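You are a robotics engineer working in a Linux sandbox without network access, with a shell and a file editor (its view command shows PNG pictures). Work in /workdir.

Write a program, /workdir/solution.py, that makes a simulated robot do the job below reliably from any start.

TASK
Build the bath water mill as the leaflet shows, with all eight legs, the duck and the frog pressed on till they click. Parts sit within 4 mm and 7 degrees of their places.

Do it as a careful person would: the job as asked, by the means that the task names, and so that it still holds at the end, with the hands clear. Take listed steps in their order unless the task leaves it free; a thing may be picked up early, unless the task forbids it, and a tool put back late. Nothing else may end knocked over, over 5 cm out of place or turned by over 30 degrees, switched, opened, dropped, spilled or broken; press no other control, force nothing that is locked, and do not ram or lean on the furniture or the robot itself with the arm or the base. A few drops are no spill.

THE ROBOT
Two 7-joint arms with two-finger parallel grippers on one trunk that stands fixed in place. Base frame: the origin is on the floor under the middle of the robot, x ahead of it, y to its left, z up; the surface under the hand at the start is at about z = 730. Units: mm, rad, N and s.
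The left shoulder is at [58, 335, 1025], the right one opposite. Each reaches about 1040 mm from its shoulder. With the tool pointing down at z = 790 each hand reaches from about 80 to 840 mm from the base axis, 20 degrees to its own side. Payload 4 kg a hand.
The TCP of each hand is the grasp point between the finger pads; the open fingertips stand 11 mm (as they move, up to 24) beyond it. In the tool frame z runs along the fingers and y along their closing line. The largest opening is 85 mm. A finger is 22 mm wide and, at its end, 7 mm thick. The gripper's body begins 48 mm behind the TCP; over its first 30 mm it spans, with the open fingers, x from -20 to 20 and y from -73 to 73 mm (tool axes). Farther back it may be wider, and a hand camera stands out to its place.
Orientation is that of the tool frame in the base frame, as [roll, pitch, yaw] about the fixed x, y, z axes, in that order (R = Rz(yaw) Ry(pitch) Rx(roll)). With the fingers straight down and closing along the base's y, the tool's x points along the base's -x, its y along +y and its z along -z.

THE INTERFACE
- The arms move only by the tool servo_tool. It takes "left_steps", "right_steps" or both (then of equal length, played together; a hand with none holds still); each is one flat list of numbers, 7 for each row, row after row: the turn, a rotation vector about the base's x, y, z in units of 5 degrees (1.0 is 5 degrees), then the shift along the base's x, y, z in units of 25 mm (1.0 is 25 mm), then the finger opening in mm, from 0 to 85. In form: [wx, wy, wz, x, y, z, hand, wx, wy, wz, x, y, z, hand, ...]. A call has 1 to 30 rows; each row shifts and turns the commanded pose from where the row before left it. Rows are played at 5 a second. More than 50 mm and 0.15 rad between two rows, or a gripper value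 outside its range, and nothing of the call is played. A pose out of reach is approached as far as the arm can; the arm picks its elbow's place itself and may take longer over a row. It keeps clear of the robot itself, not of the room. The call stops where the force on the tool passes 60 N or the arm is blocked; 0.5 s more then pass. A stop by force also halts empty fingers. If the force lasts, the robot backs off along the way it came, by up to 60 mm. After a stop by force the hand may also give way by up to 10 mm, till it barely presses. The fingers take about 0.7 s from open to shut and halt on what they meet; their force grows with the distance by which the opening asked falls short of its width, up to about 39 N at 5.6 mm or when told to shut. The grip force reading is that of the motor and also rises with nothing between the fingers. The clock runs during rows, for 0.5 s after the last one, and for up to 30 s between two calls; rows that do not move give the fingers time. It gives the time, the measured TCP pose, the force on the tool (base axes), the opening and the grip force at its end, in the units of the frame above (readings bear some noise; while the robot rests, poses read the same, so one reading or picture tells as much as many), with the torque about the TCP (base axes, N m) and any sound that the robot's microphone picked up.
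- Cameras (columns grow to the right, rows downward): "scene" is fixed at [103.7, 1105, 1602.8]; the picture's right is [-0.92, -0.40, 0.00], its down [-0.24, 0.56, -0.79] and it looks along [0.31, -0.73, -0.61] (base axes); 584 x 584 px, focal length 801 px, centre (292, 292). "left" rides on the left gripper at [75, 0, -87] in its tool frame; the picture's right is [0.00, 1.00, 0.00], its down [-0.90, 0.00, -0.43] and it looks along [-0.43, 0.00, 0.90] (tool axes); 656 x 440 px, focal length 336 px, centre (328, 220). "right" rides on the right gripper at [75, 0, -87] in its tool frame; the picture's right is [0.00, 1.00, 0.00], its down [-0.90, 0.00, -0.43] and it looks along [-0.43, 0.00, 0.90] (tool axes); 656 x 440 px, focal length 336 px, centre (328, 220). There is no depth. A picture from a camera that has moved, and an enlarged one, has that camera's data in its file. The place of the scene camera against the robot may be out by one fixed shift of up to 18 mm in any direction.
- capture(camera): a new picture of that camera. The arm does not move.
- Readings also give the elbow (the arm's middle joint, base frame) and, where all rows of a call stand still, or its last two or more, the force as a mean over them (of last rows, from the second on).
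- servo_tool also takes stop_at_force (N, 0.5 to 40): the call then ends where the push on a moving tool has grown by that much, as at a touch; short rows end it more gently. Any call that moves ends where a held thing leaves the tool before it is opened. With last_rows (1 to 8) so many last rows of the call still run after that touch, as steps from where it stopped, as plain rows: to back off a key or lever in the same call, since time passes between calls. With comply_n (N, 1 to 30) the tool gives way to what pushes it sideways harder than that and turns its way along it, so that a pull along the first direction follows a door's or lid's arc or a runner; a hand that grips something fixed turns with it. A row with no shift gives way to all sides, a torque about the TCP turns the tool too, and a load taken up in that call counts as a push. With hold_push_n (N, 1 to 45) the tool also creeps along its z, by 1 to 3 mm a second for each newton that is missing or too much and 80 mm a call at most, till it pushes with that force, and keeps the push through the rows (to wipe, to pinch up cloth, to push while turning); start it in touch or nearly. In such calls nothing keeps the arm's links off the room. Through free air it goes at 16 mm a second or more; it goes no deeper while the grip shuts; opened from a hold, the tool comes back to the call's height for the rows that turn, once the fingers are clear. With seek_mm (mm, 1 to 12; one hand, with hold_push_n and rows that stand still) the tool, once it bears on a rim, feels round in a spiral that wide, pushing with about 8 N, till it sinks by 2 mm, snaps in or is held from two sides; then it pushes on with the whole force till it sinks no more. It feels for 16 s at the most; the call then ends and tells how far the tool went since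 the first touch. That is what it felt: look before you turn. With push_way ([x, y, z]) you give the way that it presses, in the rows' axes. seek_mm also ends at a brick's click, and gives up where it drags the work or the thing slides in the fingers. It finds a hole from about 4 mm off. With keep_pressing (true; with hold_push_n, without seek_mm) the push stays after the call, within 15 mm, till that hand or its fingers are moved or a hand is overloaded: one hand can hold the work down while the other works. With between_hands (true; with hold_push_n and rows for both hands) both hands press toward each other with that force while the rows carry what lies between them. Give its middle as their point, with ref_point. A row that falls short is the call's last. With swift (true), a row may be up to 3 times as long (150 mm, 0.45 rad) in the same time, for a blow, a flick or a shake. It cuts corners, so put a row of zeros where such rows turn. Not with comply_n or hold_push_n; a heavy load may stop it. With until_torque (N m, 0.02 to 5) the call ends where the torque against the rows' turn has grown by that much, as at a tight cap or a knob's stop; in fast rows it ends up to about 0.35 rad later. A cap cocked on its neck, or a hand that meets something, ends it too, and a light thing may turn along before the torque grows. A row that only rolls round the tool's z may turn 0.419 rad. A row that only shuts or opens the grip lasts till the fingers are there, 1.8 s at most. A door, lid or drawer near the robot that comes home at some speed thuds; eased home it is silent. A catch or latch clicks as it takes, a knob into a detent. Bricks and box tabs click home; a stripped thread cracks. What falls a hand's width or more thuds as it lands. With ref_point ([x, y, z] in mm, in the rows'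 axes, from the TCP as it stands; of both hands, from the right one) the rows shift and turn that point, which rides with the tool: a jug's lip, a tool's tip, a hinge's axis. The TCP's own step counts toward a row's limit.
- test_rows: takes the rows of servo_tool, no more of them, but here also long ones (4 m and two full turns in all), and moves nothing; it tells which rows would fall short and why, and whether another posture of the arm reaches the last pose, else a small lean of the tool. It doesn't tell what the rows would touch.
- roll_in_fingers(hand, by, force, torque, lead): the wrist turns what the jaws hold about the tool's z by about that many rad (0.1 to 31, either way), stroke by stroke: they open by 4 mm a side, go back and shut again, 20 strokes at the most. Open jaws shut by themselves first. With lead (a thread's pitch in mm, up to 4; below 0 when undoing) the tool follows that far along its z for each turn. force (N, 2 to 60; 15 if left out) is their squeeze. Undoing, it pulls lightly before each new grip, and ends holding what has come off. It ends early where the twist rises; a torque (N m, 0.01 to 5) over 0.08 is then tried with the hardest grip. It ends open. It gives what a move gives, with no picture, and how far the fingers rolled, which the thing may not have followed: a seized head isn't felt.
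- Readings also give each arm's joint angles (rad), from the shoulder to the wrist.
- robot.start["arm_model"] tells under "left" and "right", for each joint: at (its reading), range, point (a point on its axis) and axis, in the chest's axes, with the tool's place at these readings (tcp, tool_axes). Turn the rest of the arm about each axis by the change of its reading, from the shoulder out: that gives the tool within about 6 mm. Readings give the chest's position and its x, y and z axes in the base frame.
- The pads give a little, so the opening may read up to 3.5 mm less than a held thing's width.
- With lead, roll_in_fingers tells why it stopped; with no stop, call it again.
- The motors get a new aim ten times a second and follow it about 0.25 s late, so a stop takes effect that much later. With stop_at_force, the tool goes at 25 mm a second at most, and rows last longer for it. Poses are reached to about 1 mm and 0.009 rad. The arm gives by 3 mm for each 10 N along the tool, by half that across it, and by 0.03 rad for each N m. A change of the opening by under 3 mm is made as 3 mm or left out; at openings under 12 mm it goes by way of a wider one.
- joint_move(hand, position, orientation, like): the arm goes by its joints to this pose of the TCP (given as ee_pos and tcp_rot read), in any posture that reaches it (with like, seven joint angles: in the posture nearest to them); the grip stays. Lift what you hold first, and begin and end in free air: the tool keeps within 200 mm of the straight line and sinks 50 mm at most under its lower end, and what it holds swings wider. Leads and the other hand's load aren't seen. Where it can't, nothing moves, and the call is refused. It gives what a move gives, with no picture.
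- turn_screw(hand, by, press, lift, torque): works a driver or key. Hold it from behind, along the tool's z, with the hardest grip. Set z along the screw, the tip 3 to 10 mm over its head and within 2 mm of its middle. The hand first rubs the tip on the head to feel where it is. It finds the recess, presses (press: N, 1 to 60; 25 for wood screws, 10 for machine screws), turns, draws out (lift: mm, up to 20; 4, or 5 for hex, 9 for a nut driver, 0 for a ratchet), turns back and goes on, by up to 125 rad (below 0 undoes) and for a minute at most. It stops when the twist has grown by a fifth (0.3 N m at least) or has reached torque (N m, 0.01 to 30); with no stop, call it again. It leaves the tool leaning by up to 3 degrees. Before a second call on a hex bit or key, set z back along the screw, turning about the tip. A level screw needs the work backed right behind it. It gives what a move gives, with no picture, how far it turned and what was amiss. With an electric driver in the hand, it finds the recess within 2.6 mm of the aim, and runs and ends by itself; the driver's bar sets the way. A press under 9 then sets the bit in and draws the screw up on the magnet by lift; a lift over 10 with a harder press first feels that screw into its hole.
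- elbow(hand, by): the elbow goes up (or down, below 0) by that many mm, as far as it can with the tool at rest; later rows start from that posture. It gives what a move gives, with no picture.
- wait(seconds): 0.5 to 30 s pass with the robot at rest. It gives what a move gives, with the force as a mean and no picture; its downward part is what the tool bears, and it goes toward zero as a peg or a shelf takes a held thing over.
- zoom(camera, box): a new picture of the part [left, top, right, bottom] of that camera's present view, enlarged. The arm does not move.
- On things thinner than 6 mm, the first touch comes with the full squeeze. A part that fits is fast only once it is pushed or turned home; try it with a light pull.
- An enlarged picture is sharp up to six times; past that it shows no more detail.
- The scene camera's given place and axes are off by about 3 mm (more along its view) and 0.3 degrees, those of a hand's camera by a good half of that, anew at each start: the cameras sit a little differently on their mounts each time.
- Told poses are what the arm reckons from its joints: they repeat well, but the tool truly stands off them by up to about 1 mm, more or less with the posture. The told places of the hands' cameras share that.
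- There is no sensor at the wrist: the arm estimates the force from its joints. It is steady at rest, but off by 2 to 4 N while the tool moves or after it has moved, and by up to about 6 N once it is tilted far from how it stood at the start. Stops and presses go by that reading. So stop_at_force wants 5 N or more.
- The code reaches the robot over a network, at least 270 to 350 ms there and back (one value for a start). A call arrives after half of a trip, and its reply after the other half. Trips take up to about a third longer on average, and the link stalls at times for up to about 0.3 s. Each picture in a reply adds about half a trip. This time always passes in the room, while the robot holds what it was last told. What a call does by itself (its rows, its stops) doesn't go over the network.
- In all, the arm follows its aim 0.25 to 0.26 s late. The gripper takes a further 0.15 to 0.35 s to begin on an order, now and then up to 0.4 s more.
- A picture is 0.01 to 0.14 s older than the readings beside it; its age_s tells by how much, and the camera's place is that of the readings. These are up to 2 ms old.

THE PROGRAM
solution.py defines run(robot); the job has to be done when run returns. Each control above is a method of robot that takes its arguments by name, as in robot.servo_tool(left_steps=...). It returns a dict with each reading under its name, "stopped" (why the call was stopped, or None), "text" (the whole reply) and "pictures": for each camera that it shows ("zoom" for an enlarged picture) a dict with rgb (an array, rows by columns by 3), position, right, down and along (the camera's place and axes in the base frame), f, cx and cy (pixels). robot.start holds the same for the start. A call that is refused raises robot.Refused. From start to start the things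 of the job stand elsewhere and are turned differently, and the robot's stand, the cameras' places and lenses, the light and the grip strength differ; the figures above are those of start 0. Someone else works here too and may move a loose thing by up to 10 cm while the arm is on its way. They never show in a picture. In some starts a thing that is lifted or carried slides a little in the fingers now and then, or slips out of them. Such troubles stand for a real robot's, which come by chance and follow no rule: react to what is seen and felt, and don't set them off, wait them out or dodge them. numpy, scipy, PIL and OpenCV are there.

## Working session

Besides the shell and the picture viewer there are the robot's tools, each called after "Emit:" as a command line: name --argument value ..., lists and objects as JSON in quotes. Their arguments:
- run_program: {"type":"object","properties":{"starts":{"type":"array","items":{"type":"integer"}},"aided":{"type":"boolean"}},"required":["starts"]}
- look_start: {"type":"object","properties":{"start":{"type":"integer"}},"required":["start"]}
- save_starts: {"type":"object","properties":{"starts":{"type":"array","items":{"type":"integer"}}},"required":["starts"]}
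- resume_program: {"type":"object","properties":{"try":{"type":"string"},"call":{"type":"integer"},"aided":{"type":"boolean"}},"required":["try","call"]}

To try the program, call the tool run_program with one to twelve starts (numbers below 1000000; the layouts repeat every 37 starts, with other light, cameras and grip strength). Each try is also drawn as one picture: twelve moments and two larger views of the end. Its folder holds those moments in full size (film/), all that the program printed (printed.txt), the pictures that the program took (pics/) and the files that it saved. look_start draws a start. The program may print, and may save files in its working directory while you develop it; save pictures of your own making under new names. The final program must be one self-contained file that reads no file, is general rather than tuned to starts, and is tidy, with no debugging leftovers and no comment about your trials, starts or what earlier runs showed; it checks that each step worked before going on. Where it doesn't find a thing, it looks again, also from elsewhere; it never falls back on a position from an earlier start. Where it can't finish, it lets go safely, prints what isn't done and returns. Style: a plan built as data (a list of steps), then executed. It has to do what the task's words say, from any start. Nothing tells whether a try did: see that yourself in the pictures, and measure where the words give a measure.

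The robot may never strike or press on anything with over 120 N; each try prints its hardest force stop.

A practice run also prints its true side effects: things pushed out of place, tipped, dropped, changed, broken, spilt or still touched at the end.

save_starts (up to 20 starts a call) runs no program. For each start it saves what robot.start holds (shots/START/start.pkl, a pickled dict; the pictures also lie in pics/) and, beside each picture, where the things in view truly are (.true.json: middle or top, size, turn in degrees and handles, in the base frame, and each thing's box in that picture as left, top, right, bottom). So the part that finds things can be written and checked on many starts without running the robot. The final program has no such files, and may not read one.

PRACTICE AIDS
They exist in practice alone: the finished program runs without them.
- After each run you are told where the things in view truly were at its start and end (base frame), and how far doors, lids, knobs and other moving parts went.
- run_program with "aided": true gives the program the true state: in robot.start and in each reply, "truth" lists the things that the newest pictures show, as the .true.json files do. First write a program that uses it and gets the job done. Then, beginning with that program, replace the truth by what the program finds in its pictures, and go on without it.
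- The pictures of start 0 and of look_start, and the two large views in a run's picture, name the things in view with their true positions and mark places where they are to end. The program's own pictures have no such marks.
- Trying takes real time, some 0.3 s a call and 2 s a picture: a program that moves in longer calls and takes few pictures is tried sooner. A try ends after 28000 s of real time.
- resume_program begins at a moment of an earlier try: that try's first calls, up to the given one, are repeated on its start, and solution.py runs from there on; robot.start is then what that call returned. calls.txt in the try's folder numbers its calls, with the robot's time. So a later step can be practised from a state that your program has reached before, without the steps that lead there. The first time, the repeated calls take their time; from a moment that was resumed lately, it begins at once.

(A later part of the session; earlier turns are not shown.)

Emit:
run_program --starts '[10,11,12,13,14,15,16,17,18]' --aided true

```text
start 10: the program ran to its end; ended at 1777 s after 982 calls; force stops 0; side effects: none; picture: runs/015_start10/film.png
truly, at the start (base frame, mm): water mill base middle [472.0, 23.0, 744.0], turned 33.0 degrees; yellow notched beam middle [460.0, 320.0, 755.0], turned -90.0 degrees; yellow notched beam middle [506.0, 383.0, 755.0], turned -88.0 degrees; orange paddle wheel middle [440.0, -196.0, 774.0], turned -87.0 degrees; pink paddle wheel middle [445.0, -303.0, 774.0], turned -87.0 degrees; white mill deck middle [549.0, -273.0, 764.0], turned -87.0 degrees; blue mill hopper middle [317.0, -195.0, 766.0], turned -87.0 degrees; blue mill hopper middle [295.0, -272.0, 764.0], turned -110.0 degrees; red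 mill leg middle [297.0, 376.0, 746.0], turned 178.0 degrees; green mill leg middle [307.0, 431.0, 748.0], turned -29.0 degrees; red mill leg middle [438.0, 507.0, 741.0], turned -122.0 degrees; green mill leg middle [401.0, 331.0, 748.0], turned 166.0 degrees; red mill leg middle [335.0, 292.0, 768.0], turned -90.0 degrees; green mill leg middle [390.0, 292.0, 768.0], turned -90.0 degrees; red mill leg middle [266.0, 254.0, 741.0], turned 177.0 degrees; green mill leg middle [284.0, 185.0, 743.0], turned -93.0 degrees
truly, at the end (base frame, mm): water mill base middle [472.0, 24.0, 744.0], turned 33.0 degrees; yellow notched beam middle [441.0, 71.0, 813.0], turned -147.0 degrees; yellow notched beam middle [480.0, 11.0, 813.0], turned -147.0 degrees; orange paddle wheel middle [425.0, 19.0, 812.0], turned -147.0 degrees; pink paddle wheel middle [496.0, 65.0, 812.0], turned 33.0 degrees; white mill deck middle [460.0, 40.0, 888.0], turned 33.0 degrees; blue mill hopper middle [508.0, 72.0, 887.0], turned -37.0 degrees; blue mill hopper middle [412.0, 10.0, 887.0], turned 138.0 degrees; red mill leg middle [362.0, 20.0, 777.0], turned 26.0 degrees; green mill leg middle [400.0, -41.0, 851.0], turned -47.0 degrees; red mill leg middle [521.0, 123.0, 777.0], turned 80.0 degrees; green mill leg middle [521.0, 123.0, 851.0], turned 60.0 degrees; red mill leg middle [560.0, 62.0, 777.0], turned -86.0 degrees; green mill leg middle [560.0, 62.0, 851.0], turned -153.0 degrees; red mill leg middle [401.0, -41.0, 777.0], turned 108.0 degrees; green mill leg middle [361.0, 20.0, 851.0], turned 116.0 degrees
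17 done; Step 8: the duck does not go onto its seat. The mill is built.   [1777 c982] END real 1198

start 11: the program ran to its end; ended at 1413 s after 820 calls; force stops 0; side effects: none; picture: runs/015_start11/film.png
truly, at the start (base frame, mm): water mill base middle [621.0, 94.0, 744.0], turned -174.0 degrees; yellow notched beam middle [687.0, 420.0, 755.0], turned 94.0 degrees; yellow notched beam middle [733.0, 373.0, 755.0], turned -92.0 degrees; orange paddle wheel middle [646.0, -135.0, 774.0], turned -89.0 degrees; pink paddle wheel middle [647.0, -242.0, 774.0], turned -89.0 degrees; white mill deck middle [806.0, -278.0, 760.0], turned 81.0 degrees; blue mill hopper middle [514.0, -91.0, 764.0], turned -123.0 degrees; blue mill hopper middle [524.0, -220.0, 766.0], turned -89.0 degrees; red mill leg middle [526.0, 495.0, 748.0], turned -142.0 degrees; green mill leg middle [578.0, 504.0, 748.0], turned -157.0 degrees; red mill leg middle [545.0, 408.0, 768.0], turned -92.0 degrees; green mill leg middle [630.0, 492.0, 748.0], turned 86.0 degrees; red mill leg middle [624.0, 449.0, 749.0], turned 103.0 degrees; green mill leg middle [544.0, 314.0, 749.0], turned -103.0 degrees; red mill leg middle [523.0, 263.0, 748.0], turned 2.0 degrees; green mill leg middle [482.0, 359.0, 740.0], turned 67.0 degrees
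truly, at the end (base frame, mm): water mill base middle [622.0, 94.0, 744.0], turned -173.0 degrees; yellow notched beam middle [628.0, 39.0, 813.0], turned -173.0 degrees; yellow notched beam middle [620.0, 110.0, 813.0], turned -173.0 degrees; orange paddle wheel middle [667.0, 80.0, 812.0], turned -173.0 degrees; pink paddle wheel middle [581.0, 69.0, 812.0], turned 7.0 degrees; white mill deck middle [624.0, 75.0, 888.0], turned -173.0 degrees; blue mill hopper middle [682.0, 82.0, 887.0], turned -162.0 degrees; blue mill hopper middle [567.0, 68.0, 887.0], turned 142.0 degrees; red mill leg middle [714.0, 121.0, 777.0], turned 91.0 degrees; green mill leg middle [714.0, 121.0, 851.0], turned 80.0 degrees; red mill leg middle [722.0, 50.0, 777.0], turned 140.0 degrees; green mill leg middle [722.0, 50.0, 851.0], turned 132.0 degrees; red mill leg middle [525.0, 99.0, 777.0], turned 68.0 degrees; green mill leg middle [525.0, 99.0, 851.0], turned -74.0 degrees; red mill leg middle [534.0, 28.0, 777.0], turned 68.0 degrees; green mill leg middle [534.0, 27.0, 851.0], turned -170.0 degrees
17 done; The mill is built.  duck yaw err 0.0 z 920.0 [1413 c820] END real 961

start 12: the program ran to its end; ended at 1693 s after 931 calls; force stops 0; side effects: none; picture: runs/015_start12/film.png
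truly, at the start (base frame, mm): water mill base middle [512.0, -66.0, 744.0], turned -85.0 degrees; yellow notched beam middle [610.0, 220.0, 755.0], turned -90.0 degrees; yellow notched beam middle [682.0, 153.0, 755.0], turned 89.0 degrees; orange paddle wheel middle [600.0, -277.0, 774.0], turned -90.0 degrees; pink paddle wheel middle [600.0, -384.0, 774.0], turned -90.0 degrees; white mill deck middle [705.0, -360.0, 764.0], turned -90.0 degrees; blue mill hopper middle [440.0, -240.0, 764.0], turned -89.0 degrees; blue mill hopper middle [477.0, -360.0, 766.0], turned -90.0 degrees; red mill leg middle [515.0, 294.0, 748.0], turned 35.0 degrees; green mill leg middle [399.0, 293.0, 741.0], turned -13.0 degrees; red mill leg middle [462.0, 193.0, 749.0], turned 1.0 degrees; green mill leg middle [407.0, 418.0, 741.0], turned -36.0 degrees; red mill leg middle [515.0, 186.0, 749.0], turned -27.0 degrees; green mill leg middle [543.0, 232.0, 749.0], turned 95.0 degrees; red mill leg middle [459.0, 139.0, 748.0], turned 55.0 degrees; green mill leg middle [540.0, 136.0, 768.0], turned -90.0 degrees
truly, at the end (base frame, mm): water mill base middle [511.0, -66.0, 744.0], turned -85.0 degrees; yellow notched beam middle [496.0, -67.0, 813.0], turned -85.0 degrees; yellow notched beam middle [567.0, -61.0, 813.0], turned -85.0 degrees; orange paddle wheel middle [529.0, -22.0, 812.0], turned -85.0 degrees; pink paddle wheel middle [536.0, -106.0, 812.0], turned -86.0 degrees; white mill deck middle [532.0, -65.0, 888.0], turned 95.0 degrees; blue mill hopper middle [527.0, -6.0, 887.0], turned -5.0 degrees; blue mill hopper middle [537.0, -123.0, 887.0], turned -172.0 degrees; red mill leg middle [575.0, -156.0, 777.0], turned -164.0 degrees; green mill leg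 middle [560.0, 33.0, 851.0], turned 163.0 degrees; red mill leg middle [503.0, -162.0, 777.0], turned 142.0 degrees; green mill leg middle [503.0, -162.0, 851.0], turned -94.0 degrees; red mill leg middle [488.0, 28.0, 777.0], turned 153.0 degrees; green mill leg middle [488.0, 28.0, 851.0], turned 73.0 degrees; red mill leg middle [560.0, 34.0, 777.0], turned -79.0 degrees; green mill leg middle [575.0, -156.0, 851.0], turned 71.0 degrees
17 done; The mill is built.   [1693 c931] END real 1077

start 13: the program ran to its end; ended at 1868 s after 1013 calls; force stops 0; side effects: none; picture: runs/015_start13/film.png
truly, at the start (base frame, mm): water mill base middle [451.0, -96.0, 744.0], turned -9.0 degrees; yellow notched beam middle [512.0, 197.0, 755.0], turned -90.0 degrees; yellow notched beam middle [577.0, 197.0, 755.0], turned -90.0 degrees; orange paddle wheel middle [500.0, -277.0, 774.0], turned -90.0 degrees; pink paddle wheel middle [500.0, -384.0, 774.0], turned -90.0 degrees; white mill deck middle [671.0, -409.0, 759.0], turned 97.0 degrees; blue mill hopper middle [377.0, -270.0, 766.0], turned -90.0 degrees; blue mill hopper middle [470.0, -470.0, 764.0], turned -162.0 degrees; red mill leg middle [362.0, 319.0, 748.0], turned -176.0 degrees; green mill leg middle [467.0, 316.0, 748.0], turned 35.0 degrees; red mill leg middle [466.0, 165.0, 749.0], turned -51.0 degrees; green mill leg middle [442.0, 226.0, 768.0], turned -90.0 degrees; red mill leg middle [438.0, 265.0, 748.0], turned 40.0 degrees; green mill leg middle [401.0, 370.0, 741.0], turned -45.0 degrees; red mill leg middle [318.0, 307.0, 741.0], turned -143.0 degrees; green mill leg middle [322.0, 78.0, 740.0], turned -44.0 degrees
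truly, at the end (base frame, mm): water mill base middle [451.0, -96.0, 744.0], turned -9.0 degrees; yellow notched beam middle [460.0, -41.0, 813.0], turned -9.0 degrees; yellow notched beam middle [449.0, -112.0, 813.0], turned 171.0 degrees; orange paddle wheel middle [412.0, -70.0, 812.0], turned -9.0 degrees; pink paddle wheel middle [496.0, -84.0, 812.0], turned 171.0 degrees; white mill deck middle [454.0, -76.0, 888.0], turned 171.0 degrees; blue mill hopper middle [397.0, -67.0, 887.0], turned -49.0 degrees; blue mill hopper middle [511.0, -86.0, 887.0], turned 118.0 degrees; red mill leg middle [554.0, -56.0, 777.0], turned -178.0 degrees; green mill leg middle [366.0, -26.0, 851.0], turned 48.0 degrees; red mill leg middle [355.0, -97.0, 777.0], turned -100.0 degrees; green mill leg middle [554.0, -56.0, 851.0], turned 162.0 degrees; red mill leg middle [366.0, -26.0, 777.0], turned 32.0 degrees; green mill leg middle [542.0, -128.0, 851.0], turned -56.0 degrees; red mill leg middle [543.0, -127.0, 777.0], turned 59.0 degrees; green mill leg middle [355.0, -97.0, 851.0], turned -50.0 degrees
18 done; Step 6: the deck has moved. Step 6: the deck is not where it was. The mill is built.   [1868 c1013] END real 1173

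start 14: the program ran to its end; ended at 2663 s after 1195 calls; force stops 0; side effects: none; picture: runs/015_start14/film.png
truly, at the start (base frame, mm): water mill base middle [545.0, 91.0, 744.0], turned -16.0 degrees; yellow notched beam middle [560.0, 370.0, 755.0], turned -90.0 degrees; yellow notched beam middle [610.0, 347.0, 755.0], turned -98.0 degrees; orange paddle wheel middle [556.0, -124.0, 774.0], turned -91.0 degrees; pink paddle wheel middle [555.0, -231.0, 774.0], turned -91.0 degrees; white mill deck middle [660.0, -208.0, 764.0], turned -91.0 degrees; blue mill hopper middle [433.0, -115.0, 766.0], turned -91.0 degrees; blue mill hopper middle [399.0, -207.0, 764.0], turned 76.0 degrees; red mill leg middle [511.0, 520.0, 740.0], turned 173.0 degrees; green mill leg middle [590.0, 519.0, 740.0], turned 45.0 degrees; red mill leg middle [393.0, 478.0, 746.0], turned 109.0 degrees; green mill leg middle [512.0, 394.0, 749.0], turned -54.0 degrees; red mill leg middle [463.0, 326.0, 749.0], turned -28.0 degrees; green mill leg middle [437.0, 421.0, 749.0], turned 47.0 degrees; red mill leg middle [363.0, 333.0, 740.0], turned 87.0 degrees; green mill leg middle [501.0, 196.0, 740.0], turned 86.0 degrees
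truly, at the end (base frame, mm): water mill base middle [545.0, 90.0, 744.0], turned -15.0 degrees; yellow notched beam middle [541.0, 75.0, 814.0], turned 164.0 degrees; yellow notched beam middle [560.0, 145.0, 814.0], turned 165.0 degrees; orange paddle wheel middle [509.0, 123.0, 812.0], turned 165.0 degrees; pink paddle wheel middle [592.0, 100.0, 812.0], turned -15.0 degrees; white mill deck middle [660.0, -208.0, 764.0], turned -91.0 degrees; blue mill hopper middle [433.0, -115.0, 766.0], turned -91.0 degrees; blue mill hopper middle [399.0, -207.0, 764.0], turned 76.0 degrees; red mill leg middle [449.0, 100.0, 777.0], turned -147.0 degrees; green mill leg middle [468.0, 170.0, 851.0], turned 46.0 degrees; red mill leg middle [651.0, 119.0, 777.0], turned 31.0 degrees; green mill leg middle [632.0, 49.0, 851.0], turned -150.0 degrees; red mill leg middle [468.0, 170.0, 777.0], turned -165.0 degrees; green mill leg middle [651.0, 119.0, 851.0], turned 88.0 degrees; red mill leg middle [632.0, 50.0, 777.0], turned -170.0 degrees; green mill leg middle [501.0, 195.0, 740.0], turned 86.0 degrees
11 done; Step 3: the beam is not where it was. Step 5: no way to take a green leg. Step 5: no way to take a green leg. Step 5: no way to take a green leg. Step 5: no way to take a green leg. Step 5: no way to take a green leg. Step 5: no way to take a green leg. Step 5: no way to take a green leg. Step 5: no [2663 c1195] END real 1366

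start 15: the program ran to its end; ended at 1807 s after 1000 calls; force stops 0; side effects: none; picture: runs/015_start15/film.png
truly, at the start (base frame, mm): water mill base middle [578.0, 4.0, 744.0], turned -13.0 degrees; yellow notched beam middle [610.0, 320.0, 755.0], turned -90.0 degrees; yellow notched beam middle [675.0, 320.0, 755.0], turned -90.0 degrees; orange paddle wheel middle [603.0, -184.0, 774.0], turned -85.0 degrees; pink paddle wheel middle [613.0, -291.0, 774.0], turned -85.0 degrees; white mill deck middle [767.0, -320.0, 761.0], turned -73.0 degrees; blue mill hopper middle [455.0, -147.0, 764.0], turned 93.0 degrees; blue mill hopper middle [425.0, -321.0, 747.0], turned 126.0 degrees; red mill leg middle [490.0, 514.0, 741.0], turned 69.0 degrees; green mill leg middle [548.0, 548.0, 741.0], turned -87.0 degrees; red mill leg middle [465.0, 350.0, 749.0], turned -178.0 degrees; green mill leg middle [498.0, 401.0, 748.0], turned 168.0 degrees; red mill leg middle [602.0, 467.0, 742.0], turned 25.0 degrees; green mill leg middle [539.0, 328.0, 748.0], turned 43.0 degrees; red mill leg middle [414.0, 247.0, 740.0], turned 145.0 degrees; green mill leg middle [418.0, 352.0, 740.0], turned -50.0 degrees
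truly, at the end (base frame, mm): water mill base middle [577.0, 4.0, 744.0], turned -13.0 degrees; yellow notched beam middle [573.0, -12.0, 813.0], turned -13.0 degrees; yellow notched beam middle [590.0, 58.0, 813.0], turned 167.0 degrees; orange paddle wheel middle [540.0, 32.0, 812.0], turned -13.0 degrees; pink paddle wheel middle [623.0, 14.0, 812.0], turned 167.0 degrees; white mill deck middle [582.0, 23.0, 888.0], turned -13.0 degrees; blue mill hopper middle [638.0, 9.0, 887.0], turned -175.0 degrees; blue mill hopper middle [526.0, 35.0, 887.0], turned -140.0 degrees; red mill leg middle [666.0, -33.0, 777.0], turned 165.0 degrees; green mill leg middle [682.0, 37.0, 851.0], turned -77.0 degrees; red mill leg middle [481.0, 9.0, 777.0], turned -157.0 degrees; green mill leg middle [481.0, 9.0, 851.0], turned -21.0 degrees; red mill leg middle [682.0, 37.0, 777.0], turned -158.0 degrees; green mill leg middle [497.0, 79.0, 851.0], turned 120.0 degrees; red mill leg middle [497.0, 79.0, 777.0], turned -58.0 degrees; green mill leg middle [666.0, -33.0, 851.0], turned -156.0 degrees
17 done; Step 3: the beam slipped out. Step 4: the orange wheel has moved. Step 4: the orange wheel is not where it was. The mill is built.  duck yaw err 1.0 z 920.0 [1807 c1000] END real 1139

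start 16: the program ran to its end; ended at 1643 s after 862 calls; force stops 0; side effects: none; picture: runs/015_start16/film.png
truly, at the start (base frame, mm): water mill base middle [545.0, -30.0, 744.0], turned -12.0 degrees; yellow notched beam middle [583.0, 343.0, 755.0], turned -87.0 degrees; yellow notched beam middle [625.0, 270.0, 755.0], turned -90.0 degrees; orange paddle wheel middle [558.0, -241.0, 774.0], turned -71.0 degrees; pink paddle wheel middle [579.0, -342.0, 774.0], turned -87.0 degrees; white mill deck middle [682.0, -312.0, 764.0], turned -87.0 degrees; blue mill hopper middle [415.0, -179.0, 756.0], turned -86.0 degrees; blue mill hopper middle [454.0, -325.0, 766.0], turned -87.0 degrees; red mill leg middle [528.0, 293.0, 748.0], turned 111.0 degrees; green mill leg middle [384.0, 331.0, 740.0], turned 161.0 degrees; red mill leg middle [476.0, 281.0, 749.0], turned -130.0 degrees; green mill leg middle [491.0, 418.0, 740.0], turned -171.0 degrees; red mill leg middle [395.0, 229.0, 746.0], turned -115.0 degrees; green mill leg middle [471.0, 335.0, 748.0], turned 175.0 degrees; red mill leg middle [559.0, 195.0, 749.0], turned 5.0 degrees; green mill leg middle [382.0, 131.0, 740.0], turned 58.0 degrees
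truly, at the end (base frame, mm): water mill base middle [546.0, -31.0, 744.0], turned -12.0 degrees; yellow notched beam middle [557.0, 24.0, 813.0], turned -12.0 degrees; yellow notched beam middle [542.0, -47.0, 813.0], turned 168.0 degrees; orange paddle wheel middle [508.0, -2.0, 812.0], turned 168.0 degrees; pink paddle wheel middle [592.0, -21.0, 812.0], turned 169.0 degrees; white mill deck middle [550.0, -11.0, 888.0], turned 168.0 degrees; blue mill hopper middle [494.0, 0.0, 887.0], turned 90.0 degrees; blue mill hopper middle [607.0, -23.0, 887.0], turned -123.0 degrees; red mill leg middle [635.0, -66.0, 777.0], turned -60.0 degrees; green mill leg middle [450.0, -28.0, 851.0], turned 152.0 degrees; red mill leg middle [449.0, -27.0, 777.0], turned 91.0 degrees; green mill leg middle [464.0, 43.0, 851.0], turned 60.0 degrees; green mill leg middle [635.0, -67.0, 851.0], turned -49.0 degrees; red mill leg middle [464.0, 43.0, 777.0], turned 62.0 degrees; green mill leg middle [650.0, 5.0, 851.0], turned 87.0 degrees; yellow duck figure middle [550.0, -11.0, 920.0], turned -13.0 degrees
17 done; The mill is built.   [1643 c862] END real 1058

start 17: the program ran to its end; ended at 2010 s after 1004 calls; force stops 0; side effects: none; picture: runs/015_start17/film.png
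truly, at the start (base frame, mm): water mill base middle [482.0, 37.0, 744.0], turned 165.0 degrees; yellow notched beam middle [517.0, 331.0, 755.0], turned -90.0 degrees; yellow notched beam middle [582.0, 331.0, 755.0], turned -90.0 degrees; orange paddle wheel middle [500.0, -166.0, 774.0], turned -80.0 degrees; pink paddle wheel middle [519.0, -271.0, 774.0], turned -80.0 degrees; white mill deck middle [618.0, -229.0, 764.0], turned -80.0 degrees; blue mill hopper middle [347.0, -185.0, 764.0], turned 9.0 degrees; blue mill hopper middle [394.0, -269.0, 766.0], turned -80.0 degrees; red mill leg middle [398.0, 291.0, 748.0], turned 107.0 degrees; green mill leg middle [458.0, 321.0, 749.0], turned -114.0 degrees; red mill leg middle [349.0, 387.0, 746.0], turned -80.0 degrees; green mill leg middle [457.0, 530.0, 741.0], turned 43.0 degrees; red mill leg middle [523.0, 497.0, 741.0], turned -155.0 degrees; green mill leg middle [447.0, 303.0, 768.0], turned -90.0 degrees; red mill leg middle [410.0, 223.0, 749.0], turned -38.0 degrees; green mill leg middle [501.0, 192.0, 745.0], turned -30.0 degrees
truly, at the end (base frame, mm): water mill base middle [479.0, 36.0, 744.0], turned 165.0 degrees; yellow notched beam middle [465.0, -18.0, 813.0], turned 165.0 degrees; yellow notched beam middle [483.0, 52.0, 813.0], turned -15.0 degrees; orange paddle wheel middle [515.0, 7.0, 812.0], turned -15.0 degrees; pink paddle wheel middle [433.0, 29.0, 812.0], turned -15.0 degrees; white mill deck middle [474.0, 17.0, 888.0], turned -15.0 degrees; blue mill hopper middle [530.0, 1.0, 887.0], turned 96.0 degrees; blue mill hopper middle [417.0, 31.0, 887.0], turned -26.0 degrees; red mill leg middle [392.0, 76.0, 777.0], turned -61.0 degrees; green mill leg middle [373.0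, 7.0, 851.0], turned 94.0 degrees; red mill leg middle [575.0, 27.0, 777.0], turned -72.0 degrees; green mill leg middle [556.0, -43.0, 851.0], turned 47.0 degrees; red mill leg middle [556.0, -43.0, 777.0], turned -167.0 degrees; green mill leg middle [575.0, 27.0, 851.0], turned -19.0 degrees; red mill leg middle [373.0, 7.0, 777.0], turned -119.0 degrees; green mill leg middle [392.0, 76.0, 851.0], turned 9.0 degrees
17 done; Step 7: the left arm was stopped: stopped (left hand): the held thing left the tool; the commanded pose is now the measured one. Step 7: the hopper slipped out. The mill is built.   [2010 c1004] END real 1225

start 18: the program ran to its end; ended at 1910 s after 1054 calls; force stops 0; side effects: none; picture: runs/015_start18/film.png
truly, at the start (base frame, mm): water mill base middle [565.0, 30.0, 744.0], turned -90.0 degrees; yellow notched beam middle [560.0, 320.0, 755.0], turned -90.0 degrees; yellow notched beam middle [625.0, 320.0, 755.0], turned -90.0 degrees; orange paddle wheel middle [559.0, -171.0, 774.0], turned -87.0 degrees; pink paddle wheel middle [522.0, -289.0, 773.0], turned 4.0 degrees; white mill deck middle [704.0, -329.0, 760.0], turned 80.0 degrees; blue mill hopper middle [405.0, -114.0, 756.0], turned -85.0 degrees; blue mill hopper middle [412.0, -273.0, 764.0], turned -7.0 degrees; red mill leg middle [412.0, 293.0, 748.0], turned -53.0 degrees; green mill leg middle [405.0, 457.0, 740.0], turned 64.0 degrees; red mill leg middle [495.0, 465.0, 743.0], turned 177.0 degrees; green mill leg middle [467.0, 370.0, 748.0], turned 21.0 degrees; red mill leg middle [548.0, 489.0, 741.0], turned 140.0 degrees; green mill leg middle [521.0, 264.0, 748.0], turned -6.0 degrees; red mill leg middle [610.0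, 181.0, 740.0], turned 7.0 degrees; green mill leg middle [403.0, 177.0, 740.0], turned 155.0 degrees
truly, at the end (base frame, mm): water mill base middle [564.0, 30.0, 744.0], turned -90.0 degrees; yellow notched beam middle [548.0, 30.0, 813.0], turned -90.0 degrees; yellow notched beam middle [620.0, 30.0, 813.0], turned 90.0 degrees; orange paddle wheel middle [584.0, 73.0, 812.0], turned 90.0 degrees; pink paddle wheel middle [583.0, -12.0, 812.0], turned 90.0 degrees; white mill deck middle [585.0, 31.0, 888.0], turned 90.0 degrees; blue mill hopper middle [585.0, 89.0, 887.0], turned -27.0 degrees; blue mill hopper middle [584.0, -27.0, 887.0], turned -114.0 degrees; red mill leg middle [620.0, 125.0, 777.0], turned 154.0 degrees; green mill leg middle [548.0, -65.0, 851.0], turned -172.0 degrees; red mill leg middle [548.0, 125.0, 777.0], turned 57.0 degrees; red mill leg middle [620.0, -65.0, 777.0], turned 33.0 degrees; green mill leg middle [620.0, -65.0, 851.0], turned -155.0 degrees; red mill leg middle [548.0, -65.0, 777.0], turned 176.0 degrees; green mill leg middle [548.0, 125.0, 851.0], turned -71.0 degrees; yellow duck figure middle [585.0, 31.0, 920.0], turned -90.0 degrees
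17 done; Step 3: the beam has moved. Step 3: the beam has moved. The mill is built.   [1910 c1054] END real 1218
```

```bash
cd /workdir && ls && wc -l src/* && cat build.sh && ls runs | tail -30
```

```text
build.sh
dev
old
ortho.py
pics
runs
sheet.py
shots
solution.py
src
start0
stats.py
tmp
   98 src/10_geom.py
  175 src/20_shapes.py
  243 src/30_vision.py
   56 src/33_kinds.py
  170 src/35_search.py
   66 src/40_chain.py
   64 src/42_relief.py
   86 src/44_grasps.py
  172 src/46_hand.py
   99 src/50_planner.py
  246 src/60_bench.py
  318 src/70_job.py
 1793 total
#!/bin/bash
# build.sh [dev [extra.py]]
cd /workdir
python - "$@" <<'P'
import glob,sys
s=''.join(open(f).read().rstrip('\n')+'\n\n\n' for f in sorted(glob.glob('src/*.py'))).rstrip('\n')+'\n'
if len(sys.argv)>1:
    for f in sys.argv[2:]: s+=open(f).read()
    s+=open('dev/footer.py').read()
open('solution.py','w').write(s); compile(s,'solution.py','exec'); print(s.count('\n'),'lines')
P
009_start0
009_start1
009_start2
009_start3
009_start4
009_start5
009_start6
009_start7
009_start8
012_start0
012_start1
012_start2
012_start3
013_start0
013_start2
013_start4
013_start5
013_start6
013_start7
013_start8
013_start9
015_start10
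015_start11
015_start12
015_start13
015_start14
015_start15
015_start16
015_start17
015_start18
```

```bash
cd /workdir && cat src/70_job*
```

```text
# ---------------------------------------------------------------- the job

class Step:
    """One part to put on: the leaflet's step, the kind of part, its seat in the frame of the base, whether it clicks."""

    def __init__(self, number, kind, at, clicks=False, facing=0):
        self.number, self.kind, self.seat, self.clicks = number, kind, pose(at, turn(EZ, facing)), clicks


POSTS = [(x, y + CENTRE_LINE) for x, y in CORNERS]
BEAM_LEVEL = BASE_TOP + LEG_LENGTH
DECK_LEVEL = BEAM_LEVEL + BEAM_HEIGHT + LEG_LENGTH
HOPPER_LEVEL = DECK_LEVEL + DECK_THICKNESS - HOPPER_STEM
PLAN = [
    *(Step(2, RED_LEG, (x, y, BASE_TOP), clicks=True) for x, y in POSTS),
    *(Step(3, BEAM, (0, CENTRE_LINE + y, BEAM_LEVEL)) for y in (-BEAM_GAP, BEAM_GAP)),
    Step(4, ORANGE_WHEEL, (-NOTCH, CENTRE_LINE, BEAM_LEVEL + AXLE_SEAT)),
    Step(4, PINK_WHEEL, (NOTCH, CENTRE_LINE, BEAM_LEVEL + AXLE_SEAT)),
    *(Step(5, GREEN_LEG, (x, y, BEAM_LEVEL + BEAM_HEIGHT), clicks=True) for x, y in POSTS),
    Step(6, DECK, (0, CENTRE_LINE, DECK_LEVEL)),
    *(Step(7, HOPPER, (x, CENTRE_LINE, HOPPER_LEVEL)) for x in (-HOPPER_HOLE, HOPPER_HOLE)),
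    Step(8, FROG, (*FROG_STUD, BASE_TOP), clicks=True, facing=-90),
    Step(8, DUCK, (0, CENTRE_LINE, DECK_LEVEL + PEDESTAL), clicks=True, facing=-90),
]

TRIES, PLACE_MM, PLACE_DEGREES = 14, 3.2, 5.5


class Stuck(Exception):
    """The job cannot go on."""


class Job(Bench):
    """Carries out a plan."""

    def __init__(self, robot, plan):
        super().__init__(robot)
        self.plan = plan

    def seat(self, step):
        return self.base.pose @ step.seat

    def to_do(self):
        return [step for step in self.plan if not any(t.step is step for t in self.things)]

    def on_mill(self, thing):
        return np.all(np.abs(point(inverse(self.base.pose), thing.middle)[:2]) < (128, 83))

    def is_home(self, thing, where, step):
        """Whether a part, seen at that pose, is as the step wants it."""
        mm, degrees = apart(nearest_twin(thing.kind, self.seat(step), where), where)
        return thing.clicked and mm < 2 * PLACE_MM if step.clicks else mm < PLACE_MM and degrees < PLACE_DEGREES

    def book(self, thing, step):
        thing.step, thing.pose = step, nearest_twin(thing.kind, self.seat(step), thing.pose)

    # -- choosing

    def choose(self, step, parts):
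        """The best move that takes one of these parts to the step's seat, or to a rest on the way there."""
        seat = self.seat(step)
        options = [Options(self.hands, self.relief(), t) for t in parts]
        moves = [o.direct(self.relief(o.thing), seat) for o in options]
        if min((m.cost for m in moves if m), default=np.inf) > 2 * REGRASP:
            options.sort(key=lambda o: o.picks.min())
            moves += [o.by_rest(self.relief(o.thing), self.table, seat) for o in options[:2]]
        return min(filter(None, moves), key=lambda m: m.cost, default=None)

    def put_aside(self, thing):
        return Options(self.hands, self.relief(), thing).by_rest(self.relief(thing), self.table)

    def make_room(self, step, parts):
        """A move that takes away the loose thing nearest to the step's seat or to one of its parts."""
        spots = np.concatenate([apply(t.pose, t.shape.corners) for t in parts] + [self.seat(step)[None, :3, 3]])
        gaps = {t: t.shape.beyond(spots, t.pose).min() for t in self.loose() if t not in parts}
        return next(filter(None, map(self.put_aside, sorted((t for t in gaps if gaps[t] < 70), key=gaps.get))), None)

    def tidy_mill(self, step):
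        """Looks at loose parts on the mill: books those that are home, and gives a move for one that isn't."""
        for thing in [t for t in self.loose() if self.on_mill(t)]:
            self.inspect(thing)
            home = [s for s in self.to_do() if s.kind is thing.kind and self.is_home(thing, thing.pose, s)]
            if home:
                self.book(thing, home[0])
                continue
            thing.clicked = False
            move = (thing.kind is step.kind and step in self.to_do() and self.choose(step, [thing])) or self.put_aside(thing)
            if move:
                return move
        return None

    def next_move(self, step):
        """A move towards a step, planned on a close look at the part that it takes."""
        parts, seen = [t for t in self.loose() if t.kind is step.kind], []
        if not parts:
            raise Lost(f'no loose {step.kind.name} is known')
        while True:
            move = self.choose(step, [t for t in seen[-1:] if t in parts]) or self.choose(step, parts) or self.make_room(step, parts)
            if move and move.thing in seen:
                return move
            unseen = [move.thing] if move else [t for t in parts if t not in seen]
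            if not unseen:
                raise Lost(f'no way to take a {step.kind.name}')
            seen.append(unseen[0])
            self.inspect(unseen[0], move and move.hand)

    # -- handling

    def headway(self, tool):
        """How far above a pose the open hand is clear of everything."""
        heights = np.arange(40, 200, 10)
        return heights[np.argmax(self.relief().clearance(shifted(tool, np.outer(heights - 8, EZ)), hand_skin(WIDE)) > 4)]

    def confirm(self, hand, thing):
        """A last look from above the grasp, which makes sure that the part still lies there."""
        views, others = [hand.view(thing.middle, thing.shape.reach + 15)], self.known(thing)
        found = fit(thing.shape, thing.pose, views, others, (1.5, 1.5, 1.5, 1.5, 1.5, 0.5), COARSE[1:], slack=0.2)
        rival = refine(thing.kind, thing.pose, views, others, spread=(1.5, 1.5, 30, 30, 30, 0.5))
        moved = rival.share > found.share + 0.1 and not thing.kind.alike(rival.pose, thing.pose, 4, 10)
        if moved or (found.count > 40 and found.share < 0.35):
            thing.pose = rival.pose if moved else thing.pose
            raise Mishap(f'the {thing.kind.name} has moved')
        thing.pose = found.pose

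    def pick_up(self, move):
        hand, thing = move.hand, move.thing
        self.park(hand.other)
        if move.rest is None and hand.other.bias is None:
            self.look_at_mill(hand)
        hand.fingers(WIDE)
        goal = thing.pose @ move.grasp
        self.travel(hand, shifted(goal, self.headway(goal) * EZ))
        self.confirm(hand, thing)
        goal, hand.gap = thing.pose @ move.grasp, min(move.gap, RELEASE_GAP)
        hand.fingers(move.width + 2 * move.gap)
        hand.go(shifted(goal, 30 * EZ), guard=10)
        if not hand.glide(goal, 3, guard=7) and apart(hand.tool, goal)[0] > 2.5:
            hand.shunned.append(goal)
            raise Mishap(f'the fingers met something by the {thing.kind.name}')
        hand.fingers(0)
        if not -7 < hand.width - move.width < 6:
            hand.shunned.append(goal)
            hand.fingers(max(move.width, hand.width) + 2 * move.gap)
            raise Mishap(f'the fingers missed the {thing.kind.name}')
        hand.held, hand.grip = thing, pinched(thing.kind, inverse(hand.tool) @ thing.pose, inverse(move.grasp))
        hand.first_grip = hand.grip
        hand.rise(12, 4)
        hand.rise(40)
        self.measure(hand, [hand.view()])

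    def measure(self, hand, views):
        """Finds how the held part sits in the fingers, which it may have slid in; tells whether it was seen."""
        thing = hand.held
        others, prior, axes = self.known(thing), hand.tool @ hand.first_grip, hand.tool[:3, :3]
        spread = (0.7, 1.0, 0.7, 2, 0.6, 2) if HANDLING[thing.kind].flat else (3, 3, 3, 1.5, 1, 1.5)
        found = fit(thing.shape, thing.pose, views, others, spread, COARSE, prior, axes, 0.2, 0.005)
        spread = np.multiply(spread, (1, 15, 1, 6, 1, 6))
        slid = fit(thing.shape, thing.pose, views, others, spread, (14, *COARSE), prior, axes, 0.2, 0.005)
        if slid.share > found.share + 0.1:
            found, hand.first_grip = slid, inverse(hand.tool) @ slid.pose
        if found.share > 0.35:
            thing.pose, hand.grip = found.pose, inverse(hand.tool) @ found.pose
        return found.share > 0.35

    def holding_pose(self, hand, targets):
        """The best tool pose that has the held part at one of the targets, or None."""
        grasp = Grasps(inverse(hand.grip)[None], np.array([hand.width + 1]), np.zeros(1), None)
        cost, twin, _ = grasp_costs([hand], self.relief(), targets, hand.held.kind.twins, grasp, (hand.gap - 1,), 35)
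        k = cost.argmin()
        return targets[k] @ hand.held.kind.twins[twin.flat[k]] @ grasp.pose[0] if np.isfinite(cost.flat[k]) else None

    def let_go(self, hand):
        hand.held = None
        hand.fingers(hand.width + 2 + 2 * hand.gap)
        hand.rise(15, 4)
        hand.rise(self.headway(hand.tool))
        hand.fingers(WIDE)

    def set_down(self, hand, rest=None):
        """Leaves the held part at a rest; without one, or if that can't be, at any."""
        thing = hand.held
        goal = None if rest is None else self.holding_pose(hand, rest[None])
        if goal is None:
            goal = self.holding_pose(hand, rest_poses(thing.kind, self.relief(), self.table))
        if goal is None:
            raise Stuck(f'no room to put the {thing.kind.name} down')
        rest = goal @ hand.grip
        self.travel(hand, shifted(goal, 30 * EZ), guard=10)
        self.measure(hand, [hand.view()])
        goal, unloaded = nearest_twin(thing.kind, rest, thing.pose) @ inverse(hand.grip), hand.read('ft_force')[2]
        hand.shunned.append(goal)
        hand.go(shifted(goal, 14 * EZ), guard=8)
        hand.glide(shifted(goal, -2.5 * EZ), 1.2, guard=5)
        hand.ease_off(unloaded)
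        self.let_go(hand)

    def line_up(self, hand, step, height):
        """Brings the held part to that height straight over its seat, by sight; gives the tool pose that seats it."""
        thing = hand.held
        for _ in range(6):
            if not self.measure(hand, self.watch(hand)):
                raise Mishap(f'the {thing.kind.name} is not to be seen in the fingers')
            target = nearest_twin(thing.kind, self.seat(step), thing.pose)
            miss = apply(shifted(target, height * EZ), thing.shape.corners) - apply(thing.pose, thing.shape.corners)
            goal = target @ inverse(hand.grip)
            if np.all(np.abs(miss) < (0.6, 0.6, 1.5)):
                break
            hand.go(shifted(goal, height * EZ), 4, guard=8)
        return goal

    def slide_on(self, hand, goal, seek):
        """Lowers the held part till it is seated, feeling for the way in if it catches; tells whether it is."""
        hand.glide(goal, 1.2, guard=6)
        for options in ({}, {'seek_mm': seek}):
            if hand.tool[2, 3] - goal[2, 3] > 2.5 and not hand.held.clicked:
                hand.press(10, **options)
        return hand.held.clicked or abs(hand.tool[2, 3] - goal[2, 3] + 1.5) < 4

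    def fit_part(self, hand, step):
        """Puts the held part on its seat, and presses it home if it is one that clicks."""
        thing, rise = hand.held, HANDLING[step.kind].rise
        goal = self.holding_pose(hand, self.seat(step)[None])
        if goal is None:
            raise Mishap(f'the {thing.kind.name} is not held fit for its seat')
        self.travel(hand, shifted(goal, (rise + 14) * EZ), guard=10)
        for seek in (2.5, 3.5, 4.5):
            goal, unloaded = self.line_up(hand, step, rise), hand.read('ft_force')[2]
            seated = self.slide_on(hand, goal, seek)
            for newtons in (22, 28, 34) if seated and step.clicks else ():
                if not thing.clicked:
                    hand.press(newtons)
            hand.ease_off(unloaded)
            if thing.clicked or (seated and not step.clicks):
                self.let_go(hand)
                return self.check(hand, thing, step)
            hand.go(shifted(goal, (rise + 2) * EZ), 4)
        hand.shunned.append(goal)
        raise Mishap(f'the {thing.kind.name} does not go onto its seat')

    def check(self, hand, placed, step):
        """Books the part if it is seen on its seat; so too the topmost of the parts that are only laid on."""
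        views = self.watch(hand)
        self.book(placed, step)
        laid = [t for t in self.built()[1:] if not t.step.clicks]
        laid = [t for t in laid if t.step.number == max(u.step.number for u in laid) and t is not placed]
        for thing in [placed] + laid:
            found = fit(thing.shape, thing.pose, views, self.known(thing), (3, 3, 3, 2, 2, 2), depth=0.005)
            if (thing is placed or found.count > 100) and not (found.share > 0.35 and self.is_home(thing, found.pose, thing.step)):
                thing.step, thing.pose = None, found.pose

    def recover(self, lost):
        """Gets the hands free and empty after a mishap."""
        for hand in self.hands:
            if hand.held is not None and hand.held.clicked:
                self.let_go(hand)
            if hand.tool[2, 3] < SURVEY_HEIGHT:
                hand.rise(40)
        if lost:
            self.survey()
        for hand in self.hands:
            if hand.held is not None:
                self.park(hand.other)
                self.set_down(hand)

    def advance(self, step):
        """Makes one move towards a step."""
        move = self.tidy_mill(step) or (step in self.to_do() and self.next_move(step))
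        if move:
            self.pick_up(move)
            if move.rest is None:
                self.fit_part(move.hand, step)
            else:
                self.set_down(move.hand, move.rest)

    def execute(self):
        """Works through the plan in the leaflet's order; like parts go to their farthest seats first."""
        self.survey()
        if self.base.pose is None:
            raise Stuck('the base is not to be found')
        groups = itertools.groupby(self.plan, lambda step: step.kind)
        self.plan = [step for _, group in groups for step in sorted(group, key=lambda s: -self.seat(s)[0, 3])]
        tries, trouble, known = Counter(), None, 0
        while self.to_do():
            step = self.to_do()[0]
            tries[step] += 1
            if tries[step] > TRIES:
                raise Stuck(f'the {step.kind.name} would not go on')
            try:
                if trouble:
                    self.recover(isinstance(trouble, Lost) or len(self.known()) < known)
                trouble, known = None, len(self.known())
                self.advance(step)
            except Mishap as mishap:
                trouble = mishap
                print(f'Step {step.number}: {mishap}.')

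    def withdraw(self):
        """Puts down what is still held, and takes the hands clear."""
        for hand in self.hands:
            for _ in range(3):
                with contextlib.suppress(Mishap, Stuck):
                    if hand.held is not None:
                        self.recover(False)
                    if hand.post is not None:
                        self.park(hand)


def run(robot):
    job = Job(robot, PLAN)
    try:
        job.execute()
    except (Stuck, Mishap) as trouble:
        print(f'Stopped: {trouble}.')
    job.withdraw()
    for step in job.to_do():
        print(f'Not done: step {step.number}, the {step.kind.name}.')
    if not job.to_do():
        print('The mill is built.')
```

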